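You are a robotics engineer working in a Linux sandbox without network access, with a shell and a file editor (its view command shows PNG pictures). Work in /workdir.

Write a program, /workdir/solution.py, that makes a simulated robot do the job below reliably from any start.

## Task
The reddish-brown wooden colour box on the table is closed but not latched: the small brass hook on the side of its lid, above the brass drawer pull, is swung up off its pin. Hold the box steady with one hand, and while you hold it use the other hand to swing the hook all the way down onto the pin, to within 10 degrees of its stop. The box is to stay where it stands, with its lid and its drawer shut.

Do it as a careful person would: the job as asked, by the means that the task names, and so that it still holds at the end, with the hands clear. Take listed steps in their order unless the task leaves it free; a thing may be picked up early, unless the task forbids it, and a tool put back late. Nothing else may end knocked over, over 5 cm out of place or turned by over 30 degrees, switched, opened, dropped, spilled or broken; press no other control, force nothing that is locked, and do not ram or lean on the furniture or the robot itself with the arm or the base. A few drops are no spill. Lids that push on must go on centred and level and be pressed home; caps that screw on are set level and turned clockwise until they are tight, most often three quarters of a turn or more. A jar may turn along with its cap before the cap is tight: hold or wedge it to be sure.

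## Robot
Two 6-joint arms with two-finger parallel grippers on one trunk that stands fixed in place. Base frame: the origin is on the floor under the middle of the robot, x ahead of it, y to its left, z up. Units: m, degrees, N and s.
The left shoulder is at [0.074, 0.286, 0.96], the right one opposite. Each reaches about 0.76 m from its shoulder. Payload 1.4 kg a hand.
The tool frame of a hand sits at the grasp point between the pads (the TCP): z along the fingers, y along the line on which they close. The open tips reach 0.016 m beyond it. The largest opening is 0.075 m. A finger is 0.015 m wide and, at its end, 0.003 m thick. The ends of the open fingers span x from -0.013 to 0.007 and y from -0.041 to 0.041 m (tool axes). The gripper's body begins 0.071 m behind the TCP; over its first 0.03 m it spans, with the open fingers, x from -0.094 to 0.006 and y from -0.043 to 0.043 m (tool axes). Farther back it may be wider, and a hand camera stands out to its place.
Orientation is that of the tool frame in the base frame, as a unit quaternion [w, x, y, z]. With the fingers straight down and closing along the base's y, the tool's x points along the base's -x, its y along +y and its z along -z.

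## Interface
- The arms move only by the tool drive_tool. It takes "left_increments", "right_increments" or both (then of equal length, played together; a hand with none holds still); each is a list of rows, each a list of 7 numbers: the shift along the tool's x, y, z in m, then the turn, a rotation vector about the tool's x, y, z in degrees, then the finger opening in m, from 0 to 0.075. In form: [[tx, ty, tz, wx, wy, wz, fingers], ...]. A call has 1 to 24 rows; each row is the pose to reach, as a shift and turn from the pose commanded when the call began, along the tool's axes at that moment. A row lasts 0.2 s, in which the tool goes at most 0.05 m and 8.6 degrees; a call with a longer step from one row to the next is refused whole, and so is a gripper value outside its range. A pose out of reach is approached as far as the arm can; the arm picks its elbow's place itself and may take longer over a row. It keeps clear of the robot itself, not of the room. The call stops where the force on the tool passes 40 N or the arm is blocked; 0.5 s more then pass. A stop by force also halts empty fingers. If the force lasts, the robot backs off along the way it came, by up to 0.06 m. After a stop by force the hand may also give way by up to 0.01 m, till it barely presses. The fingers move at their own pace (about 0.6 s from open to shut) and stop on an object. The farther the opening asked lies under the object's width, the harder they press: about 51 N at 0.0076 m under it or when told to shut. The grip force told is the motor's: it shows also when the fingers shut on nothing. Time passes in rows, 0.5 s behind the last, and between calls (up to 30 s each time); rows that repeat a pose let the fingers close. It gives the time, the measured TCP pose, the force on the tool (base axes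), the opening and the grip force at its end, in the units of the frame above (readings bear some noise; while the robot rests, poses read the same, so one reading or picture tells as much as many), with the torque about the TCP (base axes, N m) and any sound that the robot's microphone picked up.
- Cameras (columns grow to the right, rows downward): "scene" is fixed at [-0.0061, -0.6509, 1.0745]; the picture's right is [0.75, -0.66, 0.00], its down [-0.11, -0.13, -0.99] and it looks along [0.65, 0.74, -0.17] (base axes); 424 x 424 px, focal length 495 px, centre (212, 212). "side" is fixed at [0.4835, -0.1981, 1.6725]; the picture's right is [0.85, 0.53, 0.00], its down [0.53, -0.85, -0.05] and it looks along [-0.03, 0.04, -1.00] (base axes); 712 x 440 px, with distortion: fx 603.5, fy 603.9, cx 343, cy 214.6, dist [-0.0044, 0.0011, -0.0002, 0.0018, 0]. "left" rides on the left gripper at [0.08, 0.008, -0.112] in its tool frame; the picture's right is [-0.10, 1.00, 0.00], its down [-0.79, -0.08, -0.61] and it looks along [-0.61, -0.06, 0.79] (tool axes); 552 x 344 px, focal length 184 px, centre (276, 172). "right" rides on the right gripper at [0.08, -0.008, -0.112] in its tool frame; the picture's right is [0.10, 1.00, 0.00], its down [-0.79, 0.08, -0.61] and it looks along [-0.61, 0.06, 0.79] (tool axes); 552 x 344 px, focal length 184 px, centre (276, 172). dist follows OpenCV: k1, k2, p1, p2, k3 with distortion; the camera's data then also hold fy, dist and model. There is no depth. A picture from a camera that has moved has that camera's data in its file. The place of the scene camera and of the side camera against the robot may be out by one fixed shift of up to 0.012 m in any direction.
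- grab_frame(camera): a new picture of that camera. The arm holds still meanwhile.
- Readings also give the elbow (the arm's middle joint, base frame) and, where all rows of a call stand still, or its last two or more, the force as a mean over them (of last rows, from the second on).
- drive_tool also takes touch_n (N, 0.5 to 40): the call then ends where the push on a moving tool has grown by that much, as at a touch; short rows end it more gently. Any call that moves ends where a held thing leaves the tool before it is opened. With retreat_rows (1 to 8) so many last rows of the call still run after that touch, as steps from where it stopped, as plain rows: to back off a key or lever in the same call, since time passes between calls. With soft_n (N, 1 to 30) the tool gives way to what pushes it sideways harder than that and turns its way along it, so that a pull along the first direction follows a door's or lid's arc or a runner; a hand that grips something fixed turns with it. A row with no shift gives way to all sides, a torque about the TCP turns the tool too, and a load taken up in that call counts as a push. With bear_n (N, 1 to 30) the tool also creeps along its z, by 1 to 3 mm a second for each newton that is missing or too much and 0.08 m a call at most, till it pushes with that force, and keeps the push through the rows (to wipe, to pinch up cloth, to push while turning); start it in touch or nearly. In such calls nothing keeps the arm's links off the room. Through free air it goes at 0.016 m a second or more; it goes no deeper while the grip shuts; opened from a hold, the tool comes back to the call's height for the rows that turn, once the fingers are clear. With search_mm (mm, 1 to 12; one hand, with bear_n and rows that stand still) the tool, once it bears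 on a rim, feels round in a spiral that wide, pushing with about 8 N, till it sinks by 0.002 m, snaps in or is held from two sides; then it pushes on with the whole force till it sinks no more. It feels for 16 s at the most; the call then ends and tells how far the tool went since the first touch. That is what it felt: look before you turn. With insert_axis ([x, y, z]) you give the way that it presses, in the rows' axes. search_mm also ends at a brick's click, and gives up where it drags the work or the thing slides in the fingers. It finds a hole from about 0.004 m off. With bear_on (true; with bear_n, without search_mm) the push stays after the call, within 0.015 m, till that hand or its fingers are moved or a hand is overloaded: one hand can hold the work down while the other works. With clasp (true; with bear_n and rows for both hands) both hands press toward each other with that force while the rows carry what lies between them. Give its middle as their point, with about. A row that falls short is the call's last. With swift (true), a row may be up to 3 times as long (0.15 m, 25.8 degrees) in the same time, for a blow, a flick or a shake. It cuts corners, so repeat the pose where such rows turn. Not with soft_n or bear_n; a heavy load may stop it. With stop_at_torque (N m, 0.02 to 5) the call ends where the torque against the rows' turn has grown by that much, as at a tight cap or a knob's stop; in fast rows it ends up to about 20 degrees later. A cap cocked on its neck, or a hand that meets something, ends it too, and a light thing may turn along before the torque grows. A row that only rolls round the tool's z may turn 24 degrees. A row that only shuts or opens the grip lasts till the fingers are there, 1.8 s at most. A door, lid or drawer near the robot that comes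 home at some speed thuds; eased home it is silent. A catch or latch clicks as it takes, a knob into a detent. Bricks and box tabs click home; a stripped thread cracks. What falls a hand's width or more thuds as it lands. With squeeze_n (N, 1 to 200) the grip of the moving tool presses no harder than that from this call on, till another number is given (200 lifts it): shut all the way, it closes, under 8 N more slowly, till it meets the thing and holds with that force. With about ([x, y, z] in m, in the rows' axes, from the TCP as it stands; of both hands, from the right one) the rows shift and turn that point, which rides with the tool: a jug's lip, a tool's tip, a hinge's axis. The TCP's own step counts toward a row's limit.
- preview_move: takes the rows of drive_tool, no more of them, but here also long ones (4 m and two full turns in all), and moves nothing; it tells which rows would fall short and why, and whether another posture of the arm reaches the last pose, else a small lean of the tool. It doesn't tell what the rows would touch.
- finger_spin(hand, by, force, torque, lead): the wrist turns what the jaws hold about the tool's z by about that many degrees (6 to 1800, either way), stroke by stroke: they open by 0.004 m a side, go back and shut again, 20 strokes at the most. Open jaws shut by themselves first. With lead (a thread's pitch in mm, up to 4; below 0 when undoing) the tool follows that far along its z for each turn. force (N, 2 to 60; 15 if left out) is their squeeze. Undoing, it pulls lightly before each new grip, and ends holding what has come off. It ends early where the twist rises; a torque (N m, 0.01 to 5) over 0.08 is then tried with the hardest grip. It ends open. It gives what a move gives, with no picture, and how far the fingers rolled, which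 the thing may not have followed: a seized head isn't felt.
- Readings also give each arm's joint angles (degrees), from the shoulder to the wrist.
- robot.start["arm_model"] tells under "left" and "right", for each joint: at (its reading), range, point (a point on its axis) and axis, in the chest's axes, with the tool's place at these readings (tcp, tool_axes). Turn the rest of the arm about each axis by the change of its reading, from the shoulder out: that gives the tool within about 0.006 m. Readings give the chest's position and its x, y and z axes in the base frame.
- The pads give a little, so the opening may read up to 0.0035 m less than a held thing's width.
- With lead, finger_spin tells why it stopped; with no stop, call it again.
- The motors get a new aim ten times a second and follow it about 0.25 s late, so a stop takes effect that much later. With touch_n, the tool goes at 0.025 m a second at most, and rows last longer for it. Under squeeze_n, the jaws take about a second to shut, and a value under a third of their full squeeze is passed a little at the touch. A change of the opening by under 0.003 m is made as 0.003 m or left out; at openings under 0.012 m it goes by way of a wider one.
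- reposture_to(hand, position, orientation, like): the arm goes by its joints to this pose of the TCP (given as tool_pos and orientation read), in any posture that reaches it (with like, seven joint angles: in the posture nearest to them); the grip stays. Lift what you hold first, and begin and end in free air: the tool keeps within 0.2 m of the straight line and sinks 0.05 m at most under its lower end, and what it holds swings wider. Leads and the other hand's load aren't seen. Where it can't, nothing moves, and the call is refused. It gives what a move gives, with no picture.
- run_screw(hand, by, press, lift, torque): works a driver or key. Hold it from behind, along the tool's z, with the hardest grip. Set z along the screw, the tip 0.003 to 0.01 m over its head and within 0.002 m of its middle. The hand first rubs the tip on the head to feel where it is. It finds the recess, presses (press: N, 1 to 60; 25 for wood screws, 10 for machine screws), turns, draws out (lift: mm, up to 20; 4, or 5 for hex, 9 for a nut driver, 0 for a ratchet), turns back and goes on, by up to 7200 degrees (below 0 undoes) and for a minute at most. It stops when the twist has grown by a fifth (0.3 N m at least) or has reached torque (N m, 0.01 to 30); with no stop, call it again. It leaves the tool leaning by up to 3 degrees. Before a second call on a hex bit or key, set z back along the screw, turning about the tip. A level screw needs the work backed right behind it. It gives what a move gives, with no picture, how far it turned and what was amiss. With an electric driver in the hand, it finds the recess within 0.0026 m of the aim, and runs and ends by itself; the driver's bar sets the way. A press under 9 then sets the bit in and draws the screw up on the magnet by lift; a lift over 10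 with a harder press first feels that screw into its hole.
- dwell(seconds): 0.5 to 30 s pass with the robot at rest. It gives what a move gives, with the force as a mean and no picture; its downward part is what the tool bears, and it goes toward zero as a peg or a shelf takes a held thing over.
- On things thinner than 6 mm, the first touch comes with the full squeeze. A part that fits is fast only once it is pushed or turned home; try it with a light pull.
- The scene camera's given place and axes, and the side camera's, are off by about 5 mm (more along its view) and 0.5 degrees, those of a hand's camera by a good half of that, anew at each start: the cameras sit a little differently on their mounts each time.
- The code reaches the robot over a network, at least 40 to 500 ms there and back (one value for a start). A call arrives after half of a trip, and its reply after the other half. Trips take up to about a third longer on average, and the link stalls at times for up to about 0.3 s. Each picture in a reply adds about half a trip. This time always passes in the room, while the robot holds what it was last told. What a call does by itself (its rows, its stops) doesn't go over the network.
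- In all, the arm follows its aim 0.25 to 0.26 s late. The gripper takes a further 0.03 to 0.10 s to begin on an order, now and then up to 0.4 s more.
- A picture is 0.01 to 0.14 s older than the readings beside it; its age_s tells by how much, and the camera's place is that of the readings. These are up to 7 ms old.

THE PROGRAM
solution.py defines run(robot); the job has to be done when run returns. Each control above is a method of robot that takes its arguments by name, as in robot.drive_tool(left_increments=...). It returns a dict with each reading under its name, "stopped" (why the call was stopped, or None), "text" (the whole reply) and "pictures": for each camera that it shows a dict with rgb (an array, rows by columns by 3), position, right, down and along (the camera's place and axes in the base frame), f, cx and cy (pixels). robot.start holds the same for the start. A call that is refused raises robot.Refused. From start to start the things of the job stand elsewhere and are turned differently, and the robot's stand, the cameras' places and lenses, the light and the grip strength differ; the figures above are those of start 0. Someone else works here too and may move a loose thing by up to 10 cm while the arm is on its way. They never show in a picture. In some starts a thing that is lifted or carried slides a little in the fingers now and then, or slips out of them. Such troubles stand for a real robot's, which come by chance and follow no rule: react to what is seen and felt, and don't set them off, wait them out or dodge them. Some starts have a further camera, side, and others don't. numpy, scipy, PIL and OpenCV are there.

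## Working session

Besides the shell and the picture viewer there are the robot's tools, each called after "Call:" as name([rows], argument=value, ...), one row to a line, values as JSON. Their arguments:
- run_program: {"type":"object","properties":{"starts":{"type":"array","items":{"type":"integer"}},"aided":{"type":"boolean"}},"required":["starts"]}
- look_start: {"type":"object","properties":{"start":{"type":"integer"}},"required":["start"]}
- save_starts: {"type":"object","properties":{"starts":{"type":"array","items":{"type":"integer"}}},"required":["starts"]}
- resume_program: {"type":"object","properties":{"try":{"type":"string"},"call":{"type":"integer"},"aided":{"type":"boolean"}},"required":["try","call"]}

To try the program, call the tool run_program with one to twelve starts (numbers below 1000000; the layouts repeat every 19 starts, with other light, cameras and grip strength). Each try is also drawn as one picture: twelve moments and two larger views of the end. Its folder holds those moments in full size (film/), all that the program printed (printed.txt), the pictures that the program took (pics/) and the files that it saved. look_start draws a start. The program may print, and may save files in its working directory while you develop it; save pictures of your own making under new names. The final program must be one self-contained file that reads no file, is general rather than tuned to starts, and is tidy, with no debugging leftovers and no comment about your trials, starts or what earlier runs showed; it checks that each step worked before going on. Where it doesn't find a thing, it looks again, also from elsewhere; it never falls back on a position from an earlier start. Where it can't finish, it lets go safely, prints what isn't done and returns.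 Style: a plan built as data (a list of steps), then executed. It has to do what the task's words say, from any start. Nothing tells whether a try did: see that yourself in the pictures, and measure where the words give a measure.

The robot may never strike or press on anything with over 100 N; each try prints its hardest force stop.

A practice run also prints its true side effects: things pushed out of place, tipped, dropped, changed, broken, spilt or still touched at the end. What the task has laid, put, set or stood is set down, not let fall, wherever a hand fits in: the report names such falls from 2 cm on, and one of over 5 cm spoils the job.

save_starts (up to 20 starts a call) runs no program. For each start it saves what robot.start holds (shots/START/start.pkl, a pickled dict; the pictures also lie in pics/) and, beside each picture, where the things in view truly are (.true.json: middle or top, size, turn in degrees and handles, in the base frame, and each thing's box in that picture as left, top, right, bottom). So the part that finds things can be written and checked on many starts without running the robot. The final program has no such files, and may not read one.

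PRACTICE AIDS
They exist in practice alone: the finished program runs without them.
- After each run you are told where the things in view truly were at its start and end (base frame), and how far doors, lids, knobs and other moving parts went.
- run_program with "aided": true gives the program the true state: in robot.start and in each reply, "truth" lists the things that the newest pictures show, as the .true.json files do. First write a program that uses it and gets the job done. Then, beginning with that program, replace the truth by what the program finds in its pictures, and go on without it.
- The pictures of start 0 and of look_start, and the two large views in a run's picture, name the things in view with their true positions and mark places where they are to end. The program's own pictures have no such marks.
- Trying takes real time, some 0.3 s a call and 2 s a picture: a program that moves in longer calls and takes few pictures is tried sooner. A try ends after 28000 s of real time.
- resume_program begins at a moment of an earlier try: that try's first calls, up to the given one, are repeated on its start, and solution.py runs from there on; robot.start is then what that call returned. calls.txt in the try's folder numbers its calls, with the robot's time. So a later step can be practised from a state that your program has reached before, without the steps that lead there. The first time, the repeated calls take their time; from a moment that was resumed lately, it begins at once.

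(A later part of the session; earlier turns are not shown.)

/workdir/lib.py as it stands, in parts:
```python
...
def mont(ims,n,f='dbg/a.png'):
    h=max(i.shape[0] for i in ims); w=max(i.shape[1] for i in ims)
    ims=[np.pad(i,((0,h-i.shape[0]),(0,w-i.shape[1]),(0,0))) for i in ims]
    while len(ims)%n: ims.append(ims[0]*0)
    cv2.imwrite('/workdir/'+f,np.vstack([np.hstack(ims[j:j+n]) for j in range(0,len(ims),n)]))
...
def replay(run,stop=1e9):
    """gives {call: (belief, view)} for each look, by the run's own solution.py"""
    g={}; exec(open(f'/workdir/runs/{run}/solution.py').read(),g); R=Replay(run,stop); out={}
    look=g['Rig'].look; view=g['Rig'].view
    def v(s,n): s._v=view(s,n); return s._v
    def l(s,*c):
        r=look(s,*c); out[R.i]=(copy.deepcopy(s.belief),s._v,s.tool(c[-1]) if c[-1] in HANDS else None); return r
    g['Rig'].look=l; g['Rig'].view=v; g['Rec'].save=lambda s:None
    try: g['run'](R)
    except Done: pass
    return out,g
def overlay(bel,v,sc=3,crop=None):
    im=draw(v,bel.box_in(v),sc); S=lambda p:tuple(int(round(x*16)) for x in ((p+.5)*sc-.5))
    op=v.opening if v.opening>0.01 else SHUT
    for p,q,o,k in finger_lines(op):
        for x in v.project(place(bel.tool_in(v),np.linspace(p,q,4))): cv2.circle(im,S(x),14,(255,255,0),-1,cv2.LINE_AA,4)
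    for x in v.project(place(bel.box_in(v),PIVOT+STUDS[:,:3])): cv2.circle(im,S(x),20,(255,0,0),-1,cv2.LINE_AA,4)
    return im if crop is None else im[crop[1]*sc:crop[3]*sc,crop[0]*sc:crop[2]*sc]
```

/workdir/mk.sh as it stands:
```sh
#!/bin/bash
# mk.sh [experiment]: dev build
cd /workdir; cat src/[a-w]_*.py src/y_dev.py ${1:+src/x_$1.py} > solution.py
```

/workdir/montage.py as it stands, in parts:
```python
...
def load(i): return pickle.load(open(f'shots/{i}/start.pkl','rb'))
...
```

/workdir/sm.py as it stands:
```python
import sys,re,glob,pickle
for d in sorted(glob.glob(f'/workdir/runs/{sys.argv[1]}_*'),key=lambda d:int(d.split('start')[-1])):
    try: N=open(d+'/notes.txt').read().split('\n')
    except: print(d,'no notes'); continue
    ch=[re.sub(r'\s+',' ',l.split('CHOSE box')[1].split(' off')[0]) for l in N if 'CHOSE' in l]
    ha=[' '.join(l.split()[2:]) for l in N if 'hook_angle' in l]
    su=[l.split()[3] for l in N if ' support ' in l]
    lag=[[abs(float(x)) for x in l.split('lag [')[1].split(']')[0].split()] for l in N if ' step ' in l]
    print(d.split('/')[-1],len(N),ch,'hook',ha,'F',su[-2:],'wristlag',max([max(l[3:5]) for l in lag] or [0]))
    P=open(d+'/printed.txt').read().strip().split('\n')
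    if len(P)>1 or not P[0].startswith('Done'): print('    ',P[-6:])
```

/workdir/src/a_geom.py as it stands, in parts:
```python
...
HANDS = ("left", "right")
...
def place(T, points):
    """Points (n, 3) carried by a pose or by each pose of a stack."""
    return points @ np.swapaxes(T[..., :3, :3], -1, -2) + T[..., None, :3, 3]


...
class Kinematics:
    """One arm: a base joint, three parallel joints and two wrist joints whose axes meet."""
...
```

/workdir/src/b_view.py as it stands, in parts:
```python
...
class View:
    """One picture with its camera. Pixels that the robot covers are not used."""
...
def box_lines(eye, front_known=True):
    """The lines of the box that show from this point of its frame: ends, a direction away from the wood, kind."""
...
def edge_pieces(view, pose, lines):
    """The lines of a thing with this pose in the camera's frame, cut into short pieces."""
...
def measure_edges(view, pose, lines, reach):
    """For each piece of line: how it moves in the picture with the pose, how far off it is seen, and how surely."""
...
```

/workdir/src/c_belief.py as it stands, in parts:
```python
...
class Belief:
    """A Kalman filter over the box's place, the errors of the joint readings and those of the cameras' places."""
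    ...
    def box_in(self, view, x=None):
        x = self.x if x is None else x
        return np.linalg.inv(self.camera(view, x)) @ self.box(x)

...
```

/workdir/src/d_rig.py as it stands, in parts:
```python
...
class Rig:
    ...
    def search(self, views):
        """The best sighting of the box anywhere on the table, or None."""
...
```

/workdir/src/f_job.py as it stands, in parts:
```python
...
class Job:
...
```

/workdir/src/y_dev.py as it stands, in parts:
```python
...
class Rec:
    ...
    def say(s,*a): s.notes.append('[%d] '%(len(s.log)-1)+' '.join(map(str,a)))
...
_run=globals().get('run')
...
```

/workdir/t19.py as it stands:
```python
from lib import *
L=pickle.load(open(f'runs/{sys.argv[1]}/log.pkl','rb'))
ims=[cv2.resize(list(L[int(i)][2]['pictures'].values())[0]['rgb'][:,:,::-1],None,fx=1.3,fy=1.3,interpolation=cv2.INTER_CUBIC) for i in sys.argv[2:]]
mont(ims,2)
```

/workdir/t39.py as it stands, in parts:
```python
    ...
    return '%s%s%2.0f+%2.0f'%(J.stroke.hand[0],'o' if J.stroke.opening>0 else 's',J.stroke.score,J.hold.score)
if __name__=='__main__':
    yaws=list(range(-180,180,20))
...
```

```bash
cd /workdir; python3 - <<'EOF'
from lib import *
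st=pickle.load(open('shots/0/start.pkl','rb'))
np.set_printoptions(precision=3)
for k,v in st['arm_model']['right'].items(): print(k,np.array(v))
K=Kinematics(st,'right'); p=K.points
print(np.linalg.norm(p[2]-p[1]),np.linalg.norm(p[3]-p[2]),np.linalg.norm(K.wrist-p[3]),place(np.linalg.inv(K.tool),K.wrist[None]))
EOF
```

```text
at [  4.57  -1.72   0.   107.69  73.96  89.59   4.61]
range [[-148.  173.]
 [ -88.  118.]
 [   0.    0.]
 [   2.  175.]
 [ -88.   88.]
 [   2.  178.]
 [-118.  118.]]
point [[ 0.06  -0.3   -0.041]
 [ 0.08  -0.298  0.   ]
 [ 0.08  -0.298  0.   ]
 [ 0.072 -0.299  0.264]
 [ 0.323 -0.279  0.254]
 [ 0.363 -0.276  0.18 ]
 [ 0.323 -0.279  0.145]]
axis [[ 0.     0.     1.   ]
 [-0.08   0.997  0.   ]
 [ 0.     0.     0.   ]
 [-0.08   0.997  0.   ]
 [-0.08   0.997  0.   ]
 [-0.997 -0.08  -0.001]
 [ 0.001  0.007 -1.   ]]
slides [False False False False False False False]
tcp [ 0.28  -0.278  0.014]
tool_axes [[-1.     0.001 -0.001]
 [ 0.001  1.     0.007]
 [ 0.001  0.007 -1.   ]]
0.2640189008385574 0.25228910004199545 0.07405430402791525 [[-0.044 -0.    -0.166]]
```

```bash
cd /workdir; cat > src/x_sim.py <<'EOF'
def main(robot):
    """dev only: hides the side camera and displaces the belief as if the box had stood elsewhere"""
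    rng=np.random.default_rng(int(abs(np.sum(robot.start['pictures']['scene']['rgb'][::7,::7].astype(int)))))
    if NOSIDE: robot.start['pictures'].pop('side')
    when=rng.choice(WHEN); a=rng.uniform(0,2*np.pi); d=np.exp(rng.uniform(*np.log(DIST))); dy=rng.uniform(-1,1)*d*150; state={'done':False}
    def move(rig):
        if not state['done']:
            state['done']=True; rig.belief.x[[0,1,3]]+=[d*np.cos(a),d*np.sin(a),dy]; robot.say('MOVED',when,round(d*1e3),round(np.degrees(a)),round(dy))
    if when=='front':
        f=Job.find_front; Job.find_front=lambda s:(move(s.rig),f(s))[1]
    if when=='hold':
        g=Job.choose_poses; Job.choose_poses=lambda s:(move(s.rig),g(s))[1]
    if when=='descent':
        w=Job.watch; Job.watch=lambda s,*h:(w(s,*h),move(s.rig))[0]
    _run(robot)
NOSIDE=True; WHEN=['hold','descent']; DIST=(0.008,0.05)
EOF
./mk.sh sim
```

```text
(no output)
```

Call:
run_program(starts=[13,15,18,3,11,1], aided=true)

```text
start 13: the program ran to its end; ended at 242 s after 106 calls; force stops 0; side effects: none; picture: runs/021_start13/film.png
truly, at the start (base frame, m): mahogany colour box middle [0.589, -0.067, 0.789], turned -35.0 degrees; brass hook middle [0.542, -0.126, 0.825], turned to 80.0 degrees (shut 0.0, open 80.0); brass drawer pull middle [0.543, -0.132, 0.779], turned to 0.1 degrees (shut 0.0, open 85.0); colour box lid middle [0.59, -0.065, 0.832], turned to -0.0 degrees (shut 0.0, open 100.0); colour box drawer middle [0.58, -0.08, 0.771], slid to 0.0 (shut 0.0, open 0.11)
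truly, at the end (base frame, m): mahogany colour box middle [0.588, -0.066, 0.789], turned -35.0 degrees; brass hook middle [0.552, -0.133, 0.812], turned to -0.0 degrees (shut 0.0, open 80.0); brass drawer pull middle [0.543, -0.131, 0.779], turned to 1.2 degrees (shut 0.0, open 85.0); colour box lid middle [0.589, -0.065, 0.832], turned to -0.0 degrees (shut 0.0, open 100.0); colour box drawer middle [0.579, -0.08, 0.771], slid to 0.0 (shut 0.0, open 0.11)
truly, parts that move: brass hook turns from 0 (shut) to 80 (open) degrees: 80 at the start, -0 to 80 on the way, -0 at the end; brass drawer pull turns from 0 (shut) to 85 (open) degrees: 0.1 at the start, 0.1 to 1.2 on the way, 1.2 at the end; colour box lid turns from 0 (shut) to 100 (open) degrees: -0 at the start, -0 to -0 on the way, -0 at the end; colour box drawer slides from 0 (shut) to 110 (open) mm: 0 at the start, 0 to 0 on the way, 0 at the end; right ribbon tab turns from 0 (shut) to 50 (open) degrees: -1 at the start, -1 to -1 on the way, -1 at the end; left ribbon tab turns from 0 (shut) to 50 (open) degrees: -0 at the start, -0 to -0 on the way, -0 at the end; supply drawer slides from 0 (shut) to 320 (open) mm: 0 at the start, 0 to 0 on the way, 0 at the end
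hold the box: the box has been moved
Done: the hook is seen 0 degrees from its stop.

start 15: the program ran to its end; ended at 267 s after 118 calls; force stops 0; side effects: none; picture: runs/021_start15/film.png
truly, at the start (base frame, m): mahogany colour box middle [0.607, -0.07, 0.789], turned -67.0 degrees; brass hook middle [0.536, -0.095, 0.825], turned to 80.0 degrees (shut 0.0, open 80.0); brass drawer pull middle [0.534, -0.101, 0.779], turned to 0.1 degrees (shut 0.0, open 85.0); colour box lid middle [0.609, -0.069, 0.832], turned to -0.0 degrees (shut 0.0, open 100.0); colour box drawer middle [0.592, -0.076, 0.771], slid to 0.0 (shut 0.0, open 0.11)
truly, at the end (base frame, m): mahogany colour box middle [0.607, -0.07, 0.789], turned -67.0 degrees; brass hook middle [0.541, -0.107, 0.812], turned to 1.5 degrees (shut 0.0, open 80.0); brass drawer pull middle [0.534, -0.101, 0.779], turned to 1.4 degrees (shut 0.0, open 85.0); colour box lid middle [0.609, -0.069, 0.832], turned to -0.0 degrees (shut 0.0, open 100.0); colour box drawer middle [0.592, -0.076, 0.771], slid to 0.0 (shut 0.0, open 0.11)
truly, parts that move: brass hook turns from 0 (shut) to 80 (open) degrees: 80 at the start, 0 to 80 on the way, 1.5 at the end; brass drawer pull turns from 0 (shut) to 85 (open) degrees: 0.1 at the start, 0.1 to 1.4 on the way, 1.4 at the end; colour box lid turns from 0 (shut) to 100 (open) degrees: -0 at the start, -0 to -0 on the way, -0 at the end; colour box drawer slides from 0 (shut) to 110 (open) mm: 0 at the start, 0 to 0 on the way, 0 at the end; supply drawer slides from 0 (shut) to 320 (open) mm: 0 at the start, 0 to 0 on the way, 0 at the end
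hold the box: the box has been moved
Done: the hook is seen 3 degrees from its stop.

start 18: the program ran to its end; ended at 275 s after 100 calls; force stops 0; side effects: none; picture: runs/021_start18/film.png
truly, at the start (base frame, m): mahogany colour box middle [0.63, -0.1, 0.789], turned -113.0 degrees; brass hook middle [0.562, -0.067, 0.825], turned to 80.0 degrees (shut 0.0, open 80.0); brass drawer pull middle [0.557, -0.069, 0.779], turned to 0.1 degrees (shut 0.0, open 85.0); colour box lid middle [0.632, -0.101, 0.832], turned to -0.0 degrees (shut 0.0, open 100.0); colour box drawer middle [0.615, -0.094, 0.771], slid to 0.0 (shut 0.0, open 0.11)
truly, at the end (base frame, m): mahogany colour box middle [0.63, -0.1, 0.789], turned -113.0 degrees; brass hook middle [0.557, -0.079, 0.812], turned to -0.0 degrees (shut 0.0, open 80.0); brass drawer pull middle [0.557, -0.069, 0.779], turned to 1.3 degrees (shut 0.0, open 85.0); colour box lid middle [0.632, -0.101, 0.832], turned to -0.0 degrees (shut 0.0, open 100.0); colour box drawer middle [0.615, -0.094, 0.771], slid to 0.0 (shut 0.0, open 0.11)
truly, parts that move: brass hook turns from 0 (shut) to 80 (open) degrees: 80 at the start, -0 to 80 on the way, -0 at the end; brass drawer pull turns from 0 (shut) to 85 (open) degrees: 0.1 at the start, 0.1 to 1.3 on the way, 1.3 at the end; colour box lid turns from 0 (shut) to 100 (open) degrees: -0 at the start, -0 to -0 on the way, -0 at the end; colour box drawer slides from 0 (shut) to 110 (open) mm: 0 at the start, 0 to 0 on the way, 0 at the end; left ribbon tab turns from 0 (shut) to 50 (open) degrees: -0 at the start, -0 to -0 on the way, -0 at the end; supply drawer slides from 0 (shut) to 320 (open) mm: 0 at the start, 0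 to 0 on the way, 0 at the end
hold the box: the box has been moved
Done: the hook is seen 0 degrees from its stop.

start 3: the program ran to its end; ended at 244 s after 93 calls; force stops 0; side effects: none; picture: runs/021_start3/film.png
truly, at the start (base frame, m): mahogany colour box middle [0.653, 0.054, 0.789], turned 30.0 degrees; brass hook middle [0.686, -0.014, 0.825], turned to 80.0 degrees (shut 0.0, open 80.0)
truly, at the end (base frame, m): mahogany colour box middle [0.653, 0.054, 0.789], turned 30.0 degrees; brass hook middle [0.697, -0.007, 0.812], turned to -0.0 degrees (shut 0.0, open 80.0)
truly, parts that move: brass hook turns from 0 (shut) to 80 (open) degrees: 80 at the start, -0 to 80 on the way, -0 at the end; colour box lid turns from 0 (shut) to 100 (open) degrees: -0 at the start, -0 to -0 on the way, -0 at the end; colour box drawer slides from 0 (shut) to 110 (open) mm: 0 at the start, 0 to 0 on the way, 0 at the end; brass drawer pull turns from 0 (shut) to 85 (open) degrees: 0.1 at the start, 0.1 to 1.8 on the way, 1.8 at the end; right ribbon tab turns from 0 (shut) to 50 (open) degrees: -1 at the start, -1 to -1 on the way, -1 at the end
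Done: the hook is seen 1 degrees from its stop.

start 11: the program ran to its end; ended at 254 s after 104 calls; force stops 0; side effects: none; picture: runs/021_start11/film.png
truly, at the start (base frame, m): mahogany colour box middle [0.54, -0.087, 0.789], turned 80.0 degrees; brass hook middle [0.613, -0.104, 0.825], turned to 80.0 degrees (shut 0.0, open 80.0); colour box lid middle [0.538, -0.086, 0.832], turned to -0.0 degrees (shut 0.0, open 100.0); colour box drawer middle [0.556, -0.089, 0.771], slid to 0.0 (shut 0.0, open 0.11); brass drawer pull middle [0.618, -0.101, 0.779], turned to 0.1 degrees (shut 0.0, open 85.0)
truly, at the end (base frame, m): mahogany colour box middle [0.54, -0.086, 0.789], turned 80.0 degrees; brass hook middle [0.615, -0.092, 0.812], turned to 1.4 degrees (shut 0.0, open 80.0); colour box lid middle [0.538, -0.086, 0.832], turned to -0.0 degrees (shut 0.0, open 100.0); colour box drawer middle [0.556, -0.089, 0.771], slid to 0.0 (shut 0.0, open 0.11); brass drawer pull middle [0.618, -0.101, 0.779], turned to 1.4 degrees (shut 0.0, open 85.0)
truly, parts that move: brass hook turns from 0 (shut) to 80 (open) degrees: 80 at the start, 0.1 to 80 on the way, 1.4 at the end; colour box lid turns from 0 (shut) to 100 (open) degrees: -0 at the start, -0 to -0 on the way, -0 at the end; colour box drawer slides from 0 (shut) to 110 (open) mm: 0 at the start, 0 to 0 on the way, 0 at the end; brass drawer pull turns from 0 (shut) to 85 (open) degrees: 0.1 at the start, 0.1 to 1.4 on the way, 1.4 at the end; supply drawer slides from 0 (shut) to 320 (open) mm: 0 at the start, 0 to 0 on the way, 0 at the end; right ribbon tab turns from 0 (shut) to 50 (open) degrees: -1 at the start, -1 to -1 on the way, -1 at the end
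hold the box: the box has been moved
Done: the hook is seen 3 degrees from its stop.

start 1: the program ran to its end; ended at 298 s after 128 calls; force stops 0; side effects: none; picture: runs/021_start1/film.png
truly, at the start (base frame, m): mahogany colour box middle [0.713, -0.068, 0.789], turned -47.0 degrees; brass drawer pull middle [0.655, -0.122, 0.779], turned to 0.1 degrees (shut 0.0, open 85.0)
truly, at the end (base frame, m): mahogany colour box middle [0.714, -0.068, 0.789], turned -47.0 degrees; brass drawer pull middle [0.656, -0.122, 0.779], turned to 1.5 degrees (shut 0.0, open 85.0)
truly, parts that move: brass drawer pull turns from 0 (shut) to 85 (open) degrees: 0.1 at the start, 0.1 to 1.5 on the way, 1.5 at the end; colour box lid turns from 0 (shut) to 100 (open) degrees: -0 at the start, -0 to -0 on the way, -0 at the end; colour box drawer slides from 0 (shut) to 110 (open) mm: 0 at the start, 0 to 0 on the way, 0 at the end; right ribbon tab turns from 0 (shut) to 50 (open) degrees: -1 at the start, -1 to -1 on the way, -1 at the end; supply drawer slides from 0 (shut) to 320 (open) mm: 0 at the start, 0 to 0 on the way, 0 at the end; brass hook turns from 0 (shut) to 80 (open) degrees: 80 at the start, -0 to 80 on the way, -0 at the end
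hold the box: the box has been moved
Done: the hook is seen 0 degrees from its stop.
```

```bash
cd /workdir; python3 sm.py 021 | cut -c1-330; grep -h MOVED runs/021_*/notes.txt; grep -v " step \|support\|pull " runs/021_start3/notes.txt | cut -c1-150 | sed -n '1,40p'
```

```text
021_start1 134 [' [ 728.6 -120.5 758.1 -50.9] right shut 40+16 [-77. 28. 22.] hold [-85. 37.4 78.9] slant 52', ' [715.3 -74.5 757.6 -47.7] right shut 40+22 [111. 30. 10.] hold [-83. 7.3 80.2] slant 52'] hook ['78 0.16', '-1 0.22'] F ['5.69', '5.53'] wristlag 1.2
     ['hold the box: the box has been moved', 'Done: the hook is seen 0 degrees from its stop.']
021_start3 109 [' [659.3 61. 759.5 29.8] right shut 35+26 [ 4. 8. 63.] hold [-14.9 42.7 80.5] slant 36'] hook ['81 0.23', '1 0.24'] F ['8.59', '8.73'] wristlag 0.7
021_start11 115 [' [ 515.8 -116.8 762.2 82.2] right open 27+26 [-53. 3. 65.] hold [45.6 55. 78. ] slant 12', ' [541.7 -89.3 761.7 79.8] right open 24+26 [-54. 2. 66.] hold [43.4 55. 78. ] slant 12'] hook ['84 0.2', '3 0.19'] F ['7.83', '7.1'] wristlag 1.3
     ['hold the box: the box has been moved', 'Done: the hook is seen 3 degrees from its stop.']
021_start13 107 [' [584.4 -63.1 761.4 -35.2] right shut 40+26 [-89. 27. 10.] hold [-38.9 3.8 80.5] slant 36', ' [581.5 -64.9 759.4 -35.1] right shut 40+26 [-91. 28. 10.] hold [-31.6 10.9 80.6] slant 36'] hook ['78 0.21', '-1 0.24'] F ['7.95', '7.74'] wristlag 0.6
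     ['hold the box: the box has been moved', 'Done: the hook is seen 0 degrees from its stop.']
021_start15 117 [' [613.8 -64.6 763.8 -66.7] right shut 40+25 [-90. 28. 10.] hold [-49.6 2. 81.1] slant 43', ' [613.4 -64.6 763.6 -66.8] right shut 40+24 [89. 23. 10.] hold [-47.7 32.5 81.5] slant 51'] hook ['79 0.12', '3 0.2'] F ['6.23', '6.34'] wristlag 0.5
     ['hold the box: the box has been moved', 'Done: the hook is seen 3 degrees from its stop.']
021_start18 140 [' [ 631.7 -115.8 760.4 248.3] left shut 40+26 [104. 32. 10.] hold [43.3 -5.5 80.2] slant 31', ' [ 631.9 -101.7 760.5 247.2] left shut 40+26 [102. 30. 10.] hold [ 51.8 -16.8 80. ] slant 28'] hook ['79 0.2', '-1 0.26'] F ['9.06', '8.7'] wristlag 0.6
     ['hold the box: the box has been moved', 'Done: the hook is seen 0 degrees from its stop.']
[15] MOVED hold 47 285 -3
[13] MOVED hold 39 228 2
[16] MOVED descent 17 166 -1
[17] MOVED descent 16 75 0
[13] MOVED hold 16 271 1
[19] MOVED descent 12 30 -1
[0] STEP find the box
[3]    try [67.  5. 30.] scene 74/93 left 0/0 right 0/0
[3] STEP find its front
[3] travel left [ 31.  30.  80.  34. 109.  -8.]
[7]   look scene 75/93 left 53/69 err [ 6.  -2.5 -8.5] hook 80.0 0.3s
[7] travel left [39.  6. 89. 85. 90. 36.]
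[8] travel right [ 39.  36.  76.  17. 105.  71.]
[13]   look scene 75/93 right 48/81 err [-0.6 14.1 12.1] hook 80.0 1.0s
[13] travel right [43. 12. 83. 83. 90. 44.]
[15] STEP choose poses
[15] CHOSE box [659.3  61.  759.5  29.8] right shut 35+26 [ 4.  8. 63.] hold [-14.9  42.7  80.5] slant 36 off [-0.6  1.  -0.4 -0.3 -0.2 -3. ] [ 1.3 -0
[15] STEP hold the box
[15] travel left [19. 55. 46. 43. 87.  0.]
[19]   look scene 74/101 left 64/73 err [-0.7 -0.8  4.7] hook 80.0 0.3s
[19] MOVED descent 12 30 -1
[21]   look left 61/82 err [5.4 1.3 5.5] hook 80.0 0.7s
[23]   look left 61/78 err [ 0.1  1.3 -3.3] hook 80.0 0.1s
[25]   look left 61/78 err [ 0.4  1.1 -2.6] hook 80.0 0.2s
[27]   look left 62/82 err [-0.6  0.2  0.4] hook 80.0 0.2s
[41]    try [67.  6. 30.] scene 72/90 left 79/88
[41]   look scene 72/90 left 79/88 err [ 8.7 -2.4  2.7] hook 79.9 3.6s
[42] STEP find the hook
[42] travel right [ 12.  70.  46.  -4.  40. -51.]
[45]   look right 88/90 err [-11.6  -6.8   0.1] hook 79.8 0.3s
[45]   hook_angle 81 0.23
[45] STEP swing the hook down
[46] travel right [15. 65. 59. -5. 68. 87.]
[49]   look right 49/64 err [-0.3 -1.6  0.5] hook 79.7 0.2s
[51]   look right 46/75 err [-1.3 -0.1  1.6] hook 79.7 0.7s
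[53]   look right 46/78 err [ 0.2 -1.1  0.3] hook 79.6 0.7s
[55]   look right 39/75 err [-0.8 -1.7 -1.7] hook 79.6 0.8s
[57]   look right 37/73 err [-0.8  0.8 -1.6] hook 79.6 0.8s
[59]   look right 40/73 err [0.8 0.5 2. ] hook 79.6 0.7s
[61]   look right 36/75 err [-0.2 -0.   2. ] hook 77.9 0.8s
[63]   look right 37/70 err [0.5 0.  0.9] hook 54.5 0.7s
[66]    try [67.  6. 30.] scene 64/75 right 0/68
[66]    try [ 68.  10. 110.] scene 46/82 right 0/53
[66]    try [61. -2. 50.] scene 0/48 right 0/34
[66]    try [ 59.  -2. 130.] scene 0/37 right 0/30
[66]    try [61. -2. 50.] scene 0/48 right 0/34
```

```bash
cd /workdir; grep -v " step \|support\|pull \|   try" runs/021_start3/notes.txt | cut -c1-150 | sed -n '26,60p'; python3 - <<'EOF'
from lib import *
out,g=replay('021_start3',70)
print(sorted(out))
ks=[k for k in sorted(out) if k>=57][:4]
ims=[]
for k in ks[2:4]:
    b,v,t=out[k]; ims+=[overlay(b,v,2)]
mont(ims,1)
EOF
```

```text
[49]   look right 49/64 err [-0.3 -1.6  0.5] hook 79.7 0.2s
[51]   look right 46/75 err [-1.3 -0.1  1.6] hook 79.7 0.7s
[53]   look right 46/78 err [ 0.2 -1.1  0.3] hook 79.6 0.7s
[55]   look right 39/75 err [-0.8 -1.7 -1.7] hook 79.6 0.8s
[57]   look right 37/73 err [-0.8  0.8 -1.6] hook 79.6 0.8s
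[59]   look right 40/73 err [0.8 0.5 2. ] hook 79.6 0.7s
[61]   look right 36/75 err [-0.2 -0.   2. ] hook 77.9 0.8s
[63]   look right 37/70 err [0.5 0.  0.9] hook 54.5 0.7s
[66]   look scene 0/37 right 0/30 err [0.8 0.5 1.5] hook 49.6 12.2s
[69]   look scene 0/43 right 0/20 err [ 0.3 -0.1  1.3] hook 33.9 11.3s
[72]   look scene 0/40 right 0/15 err [ 0.6 -0.4  1.3] hook 20.4 12.4s
[75]   look scene 0/43 right 0/18 err [ 1.3 -0.   1.7] hook 8.6 12.6s
[77]   look right 36/67 err [-2.4 -2.9 -6.1] hook -0.0 1.0s
[79]   look right 35/67 err [-2.4  0.5 -4.7] hook -0.0 0.8s
[82] STEP check the hook
[82] travel right [ 16.  72.  47. -11.  48. -52.]
[85]   look right 104/109 err [-0.6  1.1  6.4] hook -0.0 0.2s
[85]   hook_angle 1 0.24
[85] STEP let go
[85] travel right [42. 11. 85. 82. 88. 43.]
[88] travel left [38.  7. 86. 86. 90. 36.]
[90] STEP check the box
[93]   look scene 75/102 left 0/0 right 0/0 err [ -96.4 -167.4  -12.7] hook -0.0 0.3sTraceback (most recent call last):
  File "<stdin>", line 2, in <module>
  File "/workdir/lib.py", line 61, in replay
    try: g['run'](R)
         ~~~~~~~~^^^
  File "<string>", line 1239, in run
  File "<string>", line 1244, in main
KeyError: 'side'
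```

View /workdir/dbg/a.png

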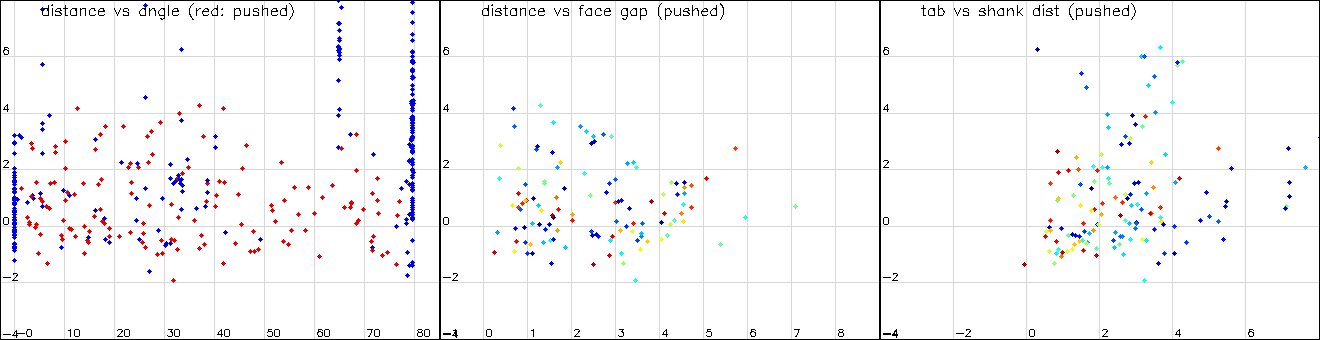

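```bash
cd /workdir; sed -i "s/exec(open(f'\/workdir\/runs\/{run}\/solution.py').read(),g)/exec(open(f'\/workdir\/runs\/{run}\/solution.py').read().replace(\"pop('side')\",\"pop('side',0)\"),g)/" lib.py; python3 - <<'EOF'
from lib import *
out,g=replay('021_start3',64)
print(sorted(out))
ims=[]
for k in (55,63):
    b,v,t=out[k]; ims+=[overlay(b,v,2)]
mont(ims,1)
EOF
```

```text
[7, 13, 19, 21, 23, 25, 27, 41, 45, 49, 51, 53, 55, 57, 59, 61, 63]
```

View /workdir/dbg/a.png

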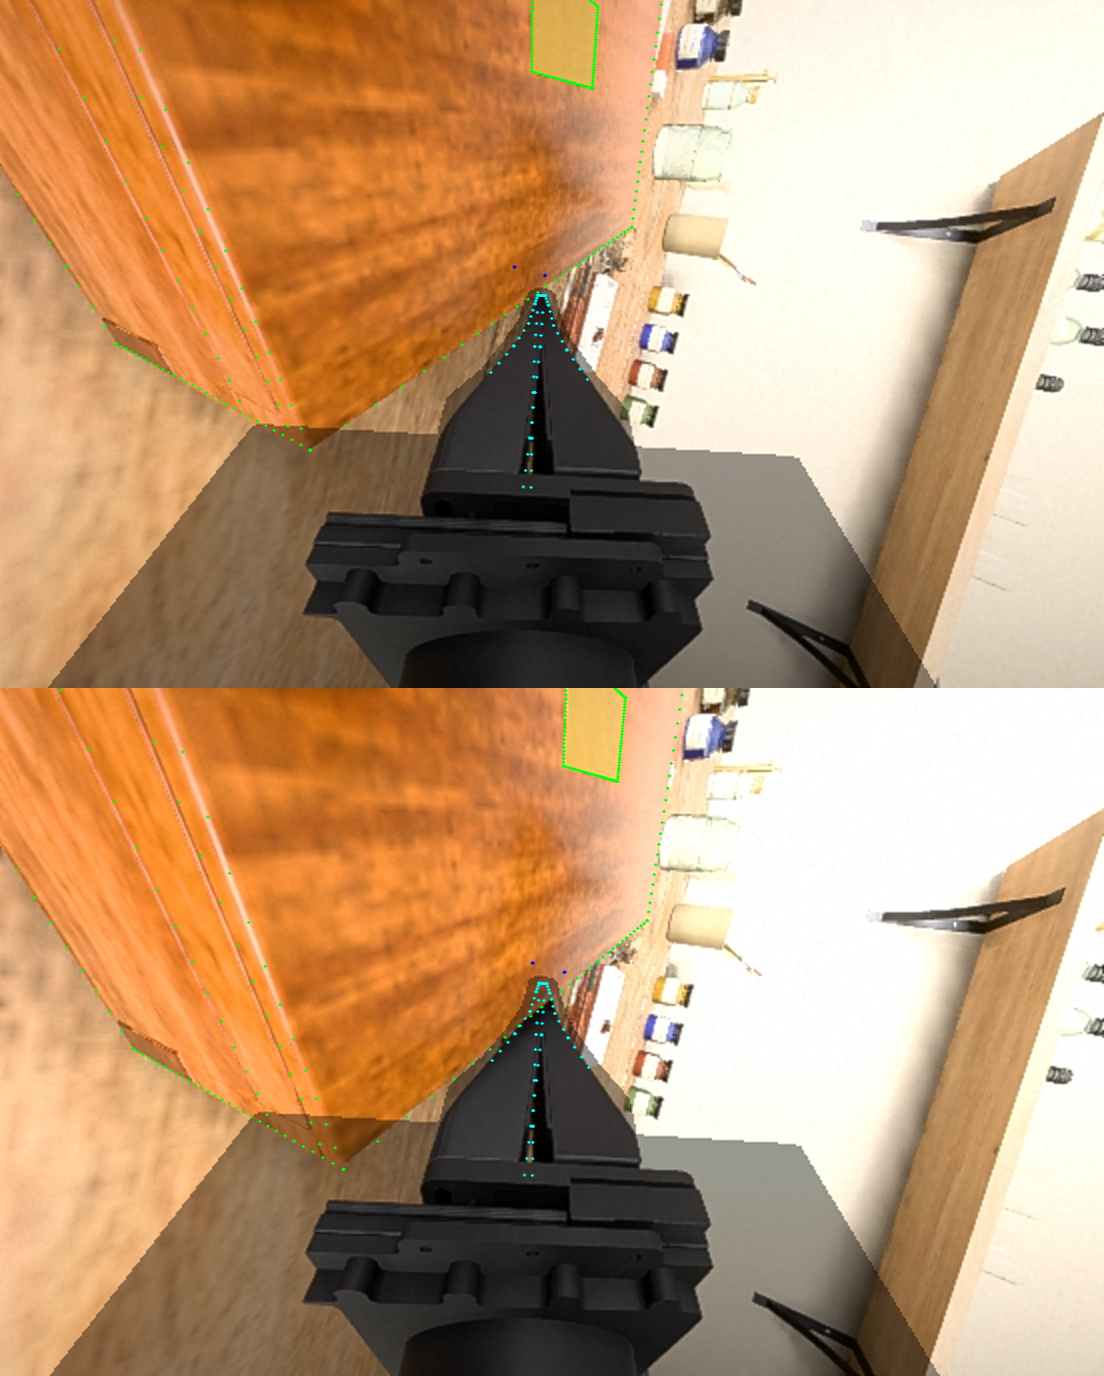

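```bash
cd /workdir; cat > t40.py <<'EOF'
import re,glob,sys
for d in sorted([d for r in sys.argv[1:] for d in glob.glob(f'runs/{r}_*')],key=lambda d:int(d.split('start')[-1])%19):
    step=None; out={}
    for l in open(d+'/notes.txt'):
        if 'STEP' in l: step=l.split('STEP ')[1].strip(); 
        m=re.search(r'look (.*?) err',l)
        if m:
            h=re.findall(r'(left|right) (\d+)/(\d+)',m.group(1))
            if h: out.setdefault(step,[]).append(round(100*int(h[-1][1])/max(1,int(h[-1][2]))))
    print(d[5:],'front',out.get('find its front'),'hold',out.get('hold the box'),'swing',out.get('swing the hook down')[:18])
EOF
python3 t40.py 017 018 019 020 021
```

```text
019_start0 front [67, 91] hold [90, 90, 88, 88] swing [68, 73, 76, 74, 70, 72, 69, 66, 68, 67, 68, 60]
017_start1 front [79, 88] hold [95, 94, 94, 90] swing [73, 78, 79, 75, 79, 77, 79, 78, 78, 75, 79, 78, 80, 81, 82, 88, 88, 86]
021_start1 front [86, 97, 78, 95] hold [94, 93, 91, 94] swing [76, 77, 80, 76, 77, 81, 79, 79, 84, 78, 81, 79, 79, 81, 82, 80, 85, 77]
019_start2 front [60, 82] hold [63, 70, 76, 77] swing [56, 68, 68, 68, 68, 65, 65, 67, 64, 63, 70, 65, 63]
017_start3 front [97, 50] hold [98, 94, 92, 98] swing [64, 74, 66, 67, 72, 88, 85, 98, 100, 96, 96, 92, 96]
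018_start22 front [81, 76] hold [92, 92, 89, 86] swing [67, 58, 60, 49, 59, 64, 63, 52, 54, 59, 68, 51, 59, 71, 57, 57]
021_start3 front [77, 59] hold [88, 74, 78, 78, 76, 90] swing [77, 61, 59, 52, 51, 55, 48, 53, 0, 0, 0, 0, 54, 52]
019_start4 front [92, 63] hold [75, 76, 75, 73, 71] swing [51, 59, 59, 51, 55, 58, 61, 54, 51, 0, 49, 0, 50, 54]
017_start5 front [75, 95] hold [81, 84, 83, 93, 92, 96] swing [59, 62, 60, 63, 62, 63, 65, 63, 61, 67, 65, 68, 64, 60, 64, 68, 65, 64]
019_start6 front [74, 76] hold [86, 79, 88, 80] swing [53, 63, 64, 63, 59, 72, 68, 67, 68, 62, 68, 64, 62, 63, 64]
017_start7 front [89, 100] hold [68, 70, 71, 71] swing [80, 100, 100, 100, 100, 98, 100, 100, 100, 100, 100, 97, 100, 100, 100, 96, 100, 100]
018_start7 front [88, 83] hold [86, 87, 90, 90] swing [69, 67, 66, 68, 64, 94, 85, 100, 99, 100, 100, 96, 95, 100, 100]
018_start26 front [100, 80] hold [89, 95, 96, 91] swing [61, 56, 67, 82, 66, 78, 100, 87, 100, 97, 100, 100, 95, 95, 100, 100, 100]
020_start8 front [90, 78] hold [65, 53, 64, 70, 73] swing [70, 64, 62, 68, 61, 67, 82, 79, 80, 87, 92, 94, 90]
019_start9 front [88, 84] hold [55, 54, 56, 56, 58] swing [68, 69, 70, 72, 69, 68, 73, 76, 78, 80, 83, 91, 81, 87]
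019_start10 front [66, 82] hold [67, 64, 67, 66] swing [63, 64, 60, 70, 67, 67, 69, 67, 75, 79, 78, 75, 76, 82]
017_start11 front [89, 59] hold [71, 64, 66, 67, 65, 69, 67] swing [78, 65, 79, 72, 69, 79, 80, 77, 79, 81, 80, 100, 73, 100, 92, 100, 100, 100]
018_start11 front [85, 69] hold [96, 96, 93, 94, 96, 92, 90] swing [79, 69, 71, 76, 70, 90, 97, 99, 100, 98, 96, 98, 90, 90, 89, 100]
018_start30 front [93, 86] hold [98, 91, 94, 92] swing [97, 70, 68, 71, 71, 71, 67, 99, 78, 96, 100, 100, 100, 100, 100, 100, 97, 100]
021_start11 front [88, 69, 89, 70] hold [98, 93, 92, 94, 92] swing [70, 68, 66, 70, 61, 71, 99, 98, 100, 100, 98, 94, 88, 95, 97, 100]
019_start12 front [68, 69] hold [61, 62, 59, 58] swing [73, 57, 81, 87, 88, 86, 90, 91, 96, 93, 86, 90, 91]
020_start13 front [72, 67] hold [68, 59, 67, 66, 76, 85, 90, 93, 93] swing [0, 0, 0, 57, 58, 62, 60, 55, 56, 56, 57, 57, 56, 55, 57, 54]
021_start13 front [68, 66, 75, 61] hold [89, 92, 88, 92, 87, 88, 90, 89] swing [50, 58, 61, 59, 66, 58, 54, 54, 57, 55, 53, 55, 52]
017_start14 front [86, 83] hold [81, 90, 94, 93] swing [77, 80, 83, 84, 83, 84, 82, 80, 76, 77, 78, 81, 78, 79, 82]
020_start14 front [79, 74] hold [100, 100, 100, 100] swing [69, 79, 86, 84, 82, 81, 77, 76, 78, 77, 80, 77, 74, 75]
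020_start15 front [70, 94] hold [59, 56, 56, 54, 57] swing [65, 74, 72, 71, 71, 71, 76, 75, 75, 76, 77, 69, 72, 74, 71, 76, 66, 73]
021_start15 front [69, 92, 68, 92] hold [88, 89, 89, 89, 88, 90, 90, 94] swing [73, 74, 75, 71, 71, 72, 70, 72, 71, 66, 69, 74, 73, 71, 71, 74, 72, 76]
019_start16 front [82, 83] hold [70, 72, 83, 84] swing [63, 74, 72, 75, 75, 71, 70, 67, 70, 64, 68, 61]
020_start17 front [59, 85] hold [69, 77, 79, 80] swing [63, 69, 63, 65, 63, 62, 64, 64, 65, 67, 56, 56]
020_start18 front [94, 54] hold [49, 0, 0, 55, 49, 0, 0] swing [72, 73, 72, 75, 76, 77, 75, 81, 83, 83, 81, 82, 90, 93, 86, 88]
021_start18 front [92, 54, 87, 62] hold [49, 0, 0, 0] swing [66, 73, 74, 77, 77, 79, 76, 78, 81, 80, 80, 83, 86, 89, 89]
```

```bash
cd /workdir; cat > t41.py <<'EOF'
from lib import *
import multiprocessing as mp
def pieces(b,v):
    pose=b.box_in(v); lines=box_lines(np.linalg.inv(pose)[:3,3])
    a,bb,out,kinds=edge_pieces(v,pose,lines)
    res=[]
    for l in lines:
        s,seen,tr=measure_edges(v,pose,[l],1)
        res+=[(l[3],np.linalg.norm(x[:3])*1e-3,e,t) for x,e,t in zip(s,seen,tr)]
    return np.array(res).reshape(-1,4)
def job(run):
    out,g=replay(run); pickle.dump({k:(dict(x=b.x,P=b.P),v.__dict__) for k,(b,v,t) in out.items() if v.name in HANDS},open(f'dbg/views_{run}.pkl','wb'))
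    return run
if __name__=='__main__':
    with mp.Pool(2) as p:
        for r in p.imap(job,sys.argv[1:]): print(r,flush=True)
EOF
time python3 t41.py 021_start18 021_start13 019_start4 019_start9 021_start3 018_start22 019_start12 019_start6 020_start17 019_start2
```

```text
021_start18
021_start13
019_start4
019_start9
021_start3
018_start22
019_start12
019_start6
020_start17
019_start2
hold the box: the box has been moved
Done: the hook is seen 0 degrees from its stop.
find its front: the box has been moved
Done: the hook is seen 0 degrees from its stop.
Done: the hook is seen 4 degrees from its stop.
hold the box: the box has been moved
Done: the hook is seen 1 degrees from its stop.
hold the box: the box has been moved
Done: the hook is seen 1 degrees from its stop.
hold the box: the box has been moved
Done: the hook is seen 0 degrees from its stop.
find its front: the box has been moved
Done: the hook is seen 1 degrees from its stop.
Done: the hook is seen 1 degrees from its stop.
hold the box: the box has been moved
Done: the hook is seen 1 degrees from its stop.
hold the box: the box has been moved
Done: the hook is seen 1 degrees from its stop.
real	4m40.442s
user	8m31.352s
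sys	0m27.443s
```

```bash
cd /workdir; cat > t42.py <<'EOF'
from lib import *
from t41 import pieces
def load(run):
    st=pickle.load(open(f'shots/{int(run.split("start")[1])%19}/start.pkl','rb')); K={h:Kinematics(st,h) for h in HANDS}; out={}
    for k,(bd,vd) in pickle.load(open(f'dbg/views_{run}.pkl','rb')).items():
        b=Belief(K); b.x,b.P=bd['x'],bd['P']; v=View.__new__(View); v.__dict__=vd; out[k]=(b,v)
    return out
if __name__=='__main__':
  for f in sorted(glob.glob('dbg/views_*.pkl')):
    run=f[10:-4]; O=load(run); print(run)
    for k in list(O)[2::4]:
        P=pieces(*O[k]); s=f'  {k} {O[k][1].name}'
        for kind,n in enumerate(('out','crease','seam','brass')):
            m=P[:,0]==kind; s+=f'  {n} {((P[m,3]>.4)&(abs(P[m,2])<1)).sum()}/{m.sum()}'
        print(s)
EOF
python3 t42.py
```

```text
018_start22
  22 left  out 28/30  crease 21/21  seam 21/24  brass 6/6
  43 right  out 30/34  crease 12/12  seam 14/34  brass 0/0
  53 right  out 20/28  crease 0/14  seam 13/27  brass 6/8
  61 right  out 14/23  crease 9/13  seam 13/27  brass 1/8
  69 right  out 12/22  crease 8/13  seam 13/26  brass 0/8
  77 right  out 14/23  crease 9/13  seam 13/27  brass 0/0
019_start12
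  27 left  out 28/28  crease 6/12  seam 2/23  brass 7/7
  48 right  out 34/38  crease 8/14  seam 38/41  brass 0/0
  58 right  out 21/24  crease 11/22  seam 35/40  brass 0/0
  66 right  out 20/24  crease 18/22  seam 44/44  brass 0/0
  74 right  out 22/24  crease 17/24  seam 41/42  brass 0/0
019_start2
  21 left  out 29/30  crease 7/12  seam 5/22  brass 3/6
  42 right  out 25/29  crease 15/16  seam 43/43  brass 0/0
  52 right  out 24/29  crease 13/19  seam 9/27  brass 6/6
  60 right  out 26/31  crease 14/21  seam 11/26  brass 5/6
  68 right  out 25/32  crease 7/12  seam 18/30  brass 4/8
019_start4
  25 left  out 29/29  crease 11/11  seam 4/21  brass 7/7
  44 left  out 26/27  crease 13/13  seam 5/25  brass 8/8
  56 right  out 20/20  crease 4/12  seam 9/29  brass 3/6
  64 right  out 18/22  crease 9/17  seam 10/27  brass 5/6
  81 right  out 15/23  crease 8/14  seam 17/29  brass 0/8
019_start6
  23 left  out 26/28  crease 3/10  seam 15/15  brass 4/4
  44 right  out 21/32  crease 14/16  seam 38/46  brass 0/0
  54 right  out 16/28  crease 19/20  seam 10/25  brass 6/6
  62 right  out 25/29  crease 16/21  seam 8/25  brass 6/6
  70 right  out 23/31  crease 16/22  seam 12/26  brass 4/6
  82 right  out 29/37  crease 13/17  seam 50/50  brass 0/0
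019_start9
  21 right  out 29/29  crease 13/20  seam 10/45  brass 3/6
  40 right  out 29/32  crease 15/23  seam 18/46  brass 0/3
  52 left  out 18/22  crease 10/10  seam 15/31  brass 6/8
  60 left  out 17/22  crease 11/11  seam 17/32  brass 8/8
  68 left  out 22/24  crease 11/11  seam 22/33  brass 8/8
  80 left  out 24/34  crease 13/18  seam 52/54  brass 0/0
020_start17
  22 left  out 27/33  crease 8/20  seam 17/20  brass 2/4
  43 right  out 23/30  crease 15/17  seam 44/44  brass 0/0
  53 right  out 23/25  crease 11/17  seam 11/27  brass 4/6
  61 right  out 23/29  crease 12/19  seam 10/26  brass 6/6
  69 right  out 16/24  crease 5/12  seam 17/31  brass 4/8
021_start13
  16 left  out 27/27  crease 16/16  seam 19/25  brass 3/4
  38 left  out 25/29  crease 13/20  seam 37/37  brass 3/3
  46 left  out 29/31  crease 14/21  seam 39/39  brass 1/2
  70 right  out 20/28  crease 10/18  seam 6/28  brass 6/6
  78 right  out 22/30  crease 11/20  seam 9/27  brass 6/6
  86 right  out 24/31  crease 3/11  seam 13/28  brass 2/8
  98 right  out 23/29  crease 9/19  seam 56/56  brass 0/0
021_start18
  25 left  out 27/27  crease 10/10  seam 11/19  brass 6/6
  55 left  out 25/31  crease 18/18  seam 47/48  brass 0/0
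  65 left  out 20/21  crease 9/9  seam 13/27  brass 8/8
  73 left  out 20/22  crease 10/10  seam 16/29  brass 8/8
  81 left  out 19/22  crease 10/11  seam 21/29  brass 8/8
  93 left  out 35/37  crease 13/15  seam 51/51  brass 0/0
021_start3
  19 left  out 29/29  crease 11/14  seam 19/24  brass 6/6
  27 left  out 20/37  crease 12/15  seam 27/28  brass 1/2
  51 right  out 22/30  crease 14/14  seam 4/25  brass 6/6
  59 right  out 17/24  crease 13/13  seam 4/28  brass 2/8
  79 right  out 12/22  crease 4/13  seam 13/27  brass 0/6
```

```bash
cd /workdir; grep -v " step \|support\|pull " runs/021_start18/notes.txt | cut -c1-130 | sed -n '8,70p'; python3 t19.py 021_start18 28 30 31 43 2>&1 | tail -1; sed -n '26,34p' runs/021_start18/calls.txt | cut -c1-100
```

```text
[3] STEP find its front
[3] travel left [ 37.  43.  60.  39. 103.  17.]
[7]   look scene 37/57 left 61/66 err [-10.9   6.   -7.8] hook 80.0 0.3s
[7] travel left [43. 13. 84. 84. 92. 39.]
[8] travel right [ 15.  23.  80.  51. 102.  33.]
[12]   look scene 36/55 right 45/83 err [-8.  13.   4.8] hook 80.0 1.0s
[12] travel right [29. 10. 95. 75. 90. 25.]
[13] STEP choose poses
[13] MOVED hold 16 271 1
[13] CHOSE box [ 631.7 -115.8  760.4  248.3] left shut 40+26 [104.  32.  10.] hold [43.3 -5.5 80.2] slant 31 off [-0.1  1.  -0.5  
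[13] STEP hold the box
[13] travel right [12. 54. 46. 51. 79. -6.]
[17]    try [ 63. -10.  65.] scene 36/53 right 41/74
[17]    try [ 65. -13. 160.] scene 0/58 right 0/78
[17]    try [ 63. -11.  70.] scene 36/53 right 41/74
[17]    try [ 64. -14. 155.] scene 0/58 right 0/77
[17]    try [ 63. -12. 125.] scene 0/47 right 0/101
[17]    try [ 64. -14. 220.] scene 0/41 right 0/68
[17] SETBACK the box has been moved None
[17] STEP find the box
[17] travel right [29. 10. 95. 74. 91. 24.]
[22]    try [ 62. -11.  65.] scene 39/57 left 0/0 right 10/20
[22]    try [ 63. -15. 155.] scene 0/64 left 0/0 right 0/22
[22]    try [ 60. -10. 100.] scene 0/64 left 0/0 right 0/17
[22]    try [ 60. -15. 230.] scene 40/57 left 0/0 right 10/20
[22]    try [ 62. -12.  10.] scene 0/60 left 0/0 right 0/22
[22]    try [ 62. -11.  70.] scene 40/57 left 0/0 right 10/20
[22] STEP find its front
[22] travel left [ 37.  41.  59.  42. 101.  19.]
[25]   look scene 38/57 left 54/62 err [-8.4  7.  -7.9] hook 80.0 0.4s
[25] travel left [43. 13. 84. 84. 91. 39.]
[26] travel right [17. 25. 77. 49. 95. 26.]
[29]   look scene 39/57 right 41/66 err [-10.1  11.7   5.5] hook 80.0 0.9s
[29] travel right [29. 10. 95. 75. 91. 25.]
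[30] STEP choose poses
[30] CHOSE box [ 631.9 -101.7  760.5  247.2] left shut 40+26 [102.  30.  10.] hold [ 51.8 -16.8  80. ] slant 28 off [-0.1  0.9 -0.
[30] STEP hold the box
[30] travel right [14. 53. 47. 53. 81. -4.]
[33]   look scene 35/56 right 37/76 err [ 3.8  0.  -1.2] hook 80.0 1.0s
[36]    try [ 62. -11.  70.] scene 32/44 right 0/79
[36]    try [ 65. -13. 160.] scene 0/53 right 0/86
[36]    try [ 64. -14. 160.] scene 0/53 right 0/86
[36]    try [ 62. -11. 250.] scene 32/44 right 0/79
[36]    try [ 63. -11.  80.] scene 31/44 right 0/79
[36]    try [ 64. -14. 170.] scene 0/53 right 0/85
[36]   look scene 0/53 right 0/85 err [ 1.7 -0.   0.7] hook 80.0 11.6s
[39]    try [ 64. -11.  70.] scene 31/41 right 0/84
[39]    try [ 64. -14. 155.] scene 0/48 right 0/85
[39]    try [ 64. -14. 155.] scene 0/48 right 0/85
[39]    try [ 64. -11. 250.] scene 31/41 right 0/84
[39]    try [ 63. -13. 130.] scene 0/43 right 0/90
[39]    try [ 63. -13. 225.] scene 0/37 right 0/73
[39]   look scene 0/37 right 0/73 err [ 0.8 -0.1 -0.4] hook 80.0 11.5s
[51]    try [ 64. -11.  70.] scene 28/37 right 0/85
[51]    try [ 65. -13. 160.] scene 0/46 right 0/85
[51]    try [ 65. -13. 160.] scene 0/46 right 0/85
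[51]    try [ 64. -11. 250.] scene 28/37 right 0/85
[51]    try [ 63. -11.  80.] scene 30/37 right 0/85
[51]    try [ 64. -14. 170.] scene 0/46 right 0/75
[51]   look scene 0/46 right 0/75 err [1.4 1.1 2.8] hook 79.9 10.4s
[52] STEP find the hook
[52] travel left [ 36.  38.  99. -14. 113.  36.]
[55]   look left 90/97 err [ 2.6  3.3 -1.7] hook 79.7 0.2s
IndexError: list index out of range
26 92.3 s drive_tool
27 97.7 s drive_tool
28 97.8 s grab_frame
29 98.0 s grab_frame
30 103.7 s drive_tool
31 115.5 s drive_tool
32 115.6 s grab_frame
33 115.8 s grab_frame
34 120.3 s drive_tool
```

```bash
cd /workdir; python3 - <<'EOF'
from lib import *
out,g=replay('021_start18',34)
b,v,t=out[33]
im=overlay(b,v,2); raw=cv2.resize(v.rgb.astype(np.uint8)[:,:,::-1],None,fx=2,fy=2,interpolation=cv2.INTER_CUBIC)
mont([im,raw],1)
from t41 import pieces
P=pieces(b,v)
for kind,n in enumerate(('out','crease','seam','brass')):
    m=P[:,0]==kind; print(n,((P[m,3]>.4)&(abs(P[m,2])<1)).sum(),m.sum())
EOF
```

```text
hold the box: the box has been moved
out 21 29
crease 11 22
seam 1 19
brass 2 6
```

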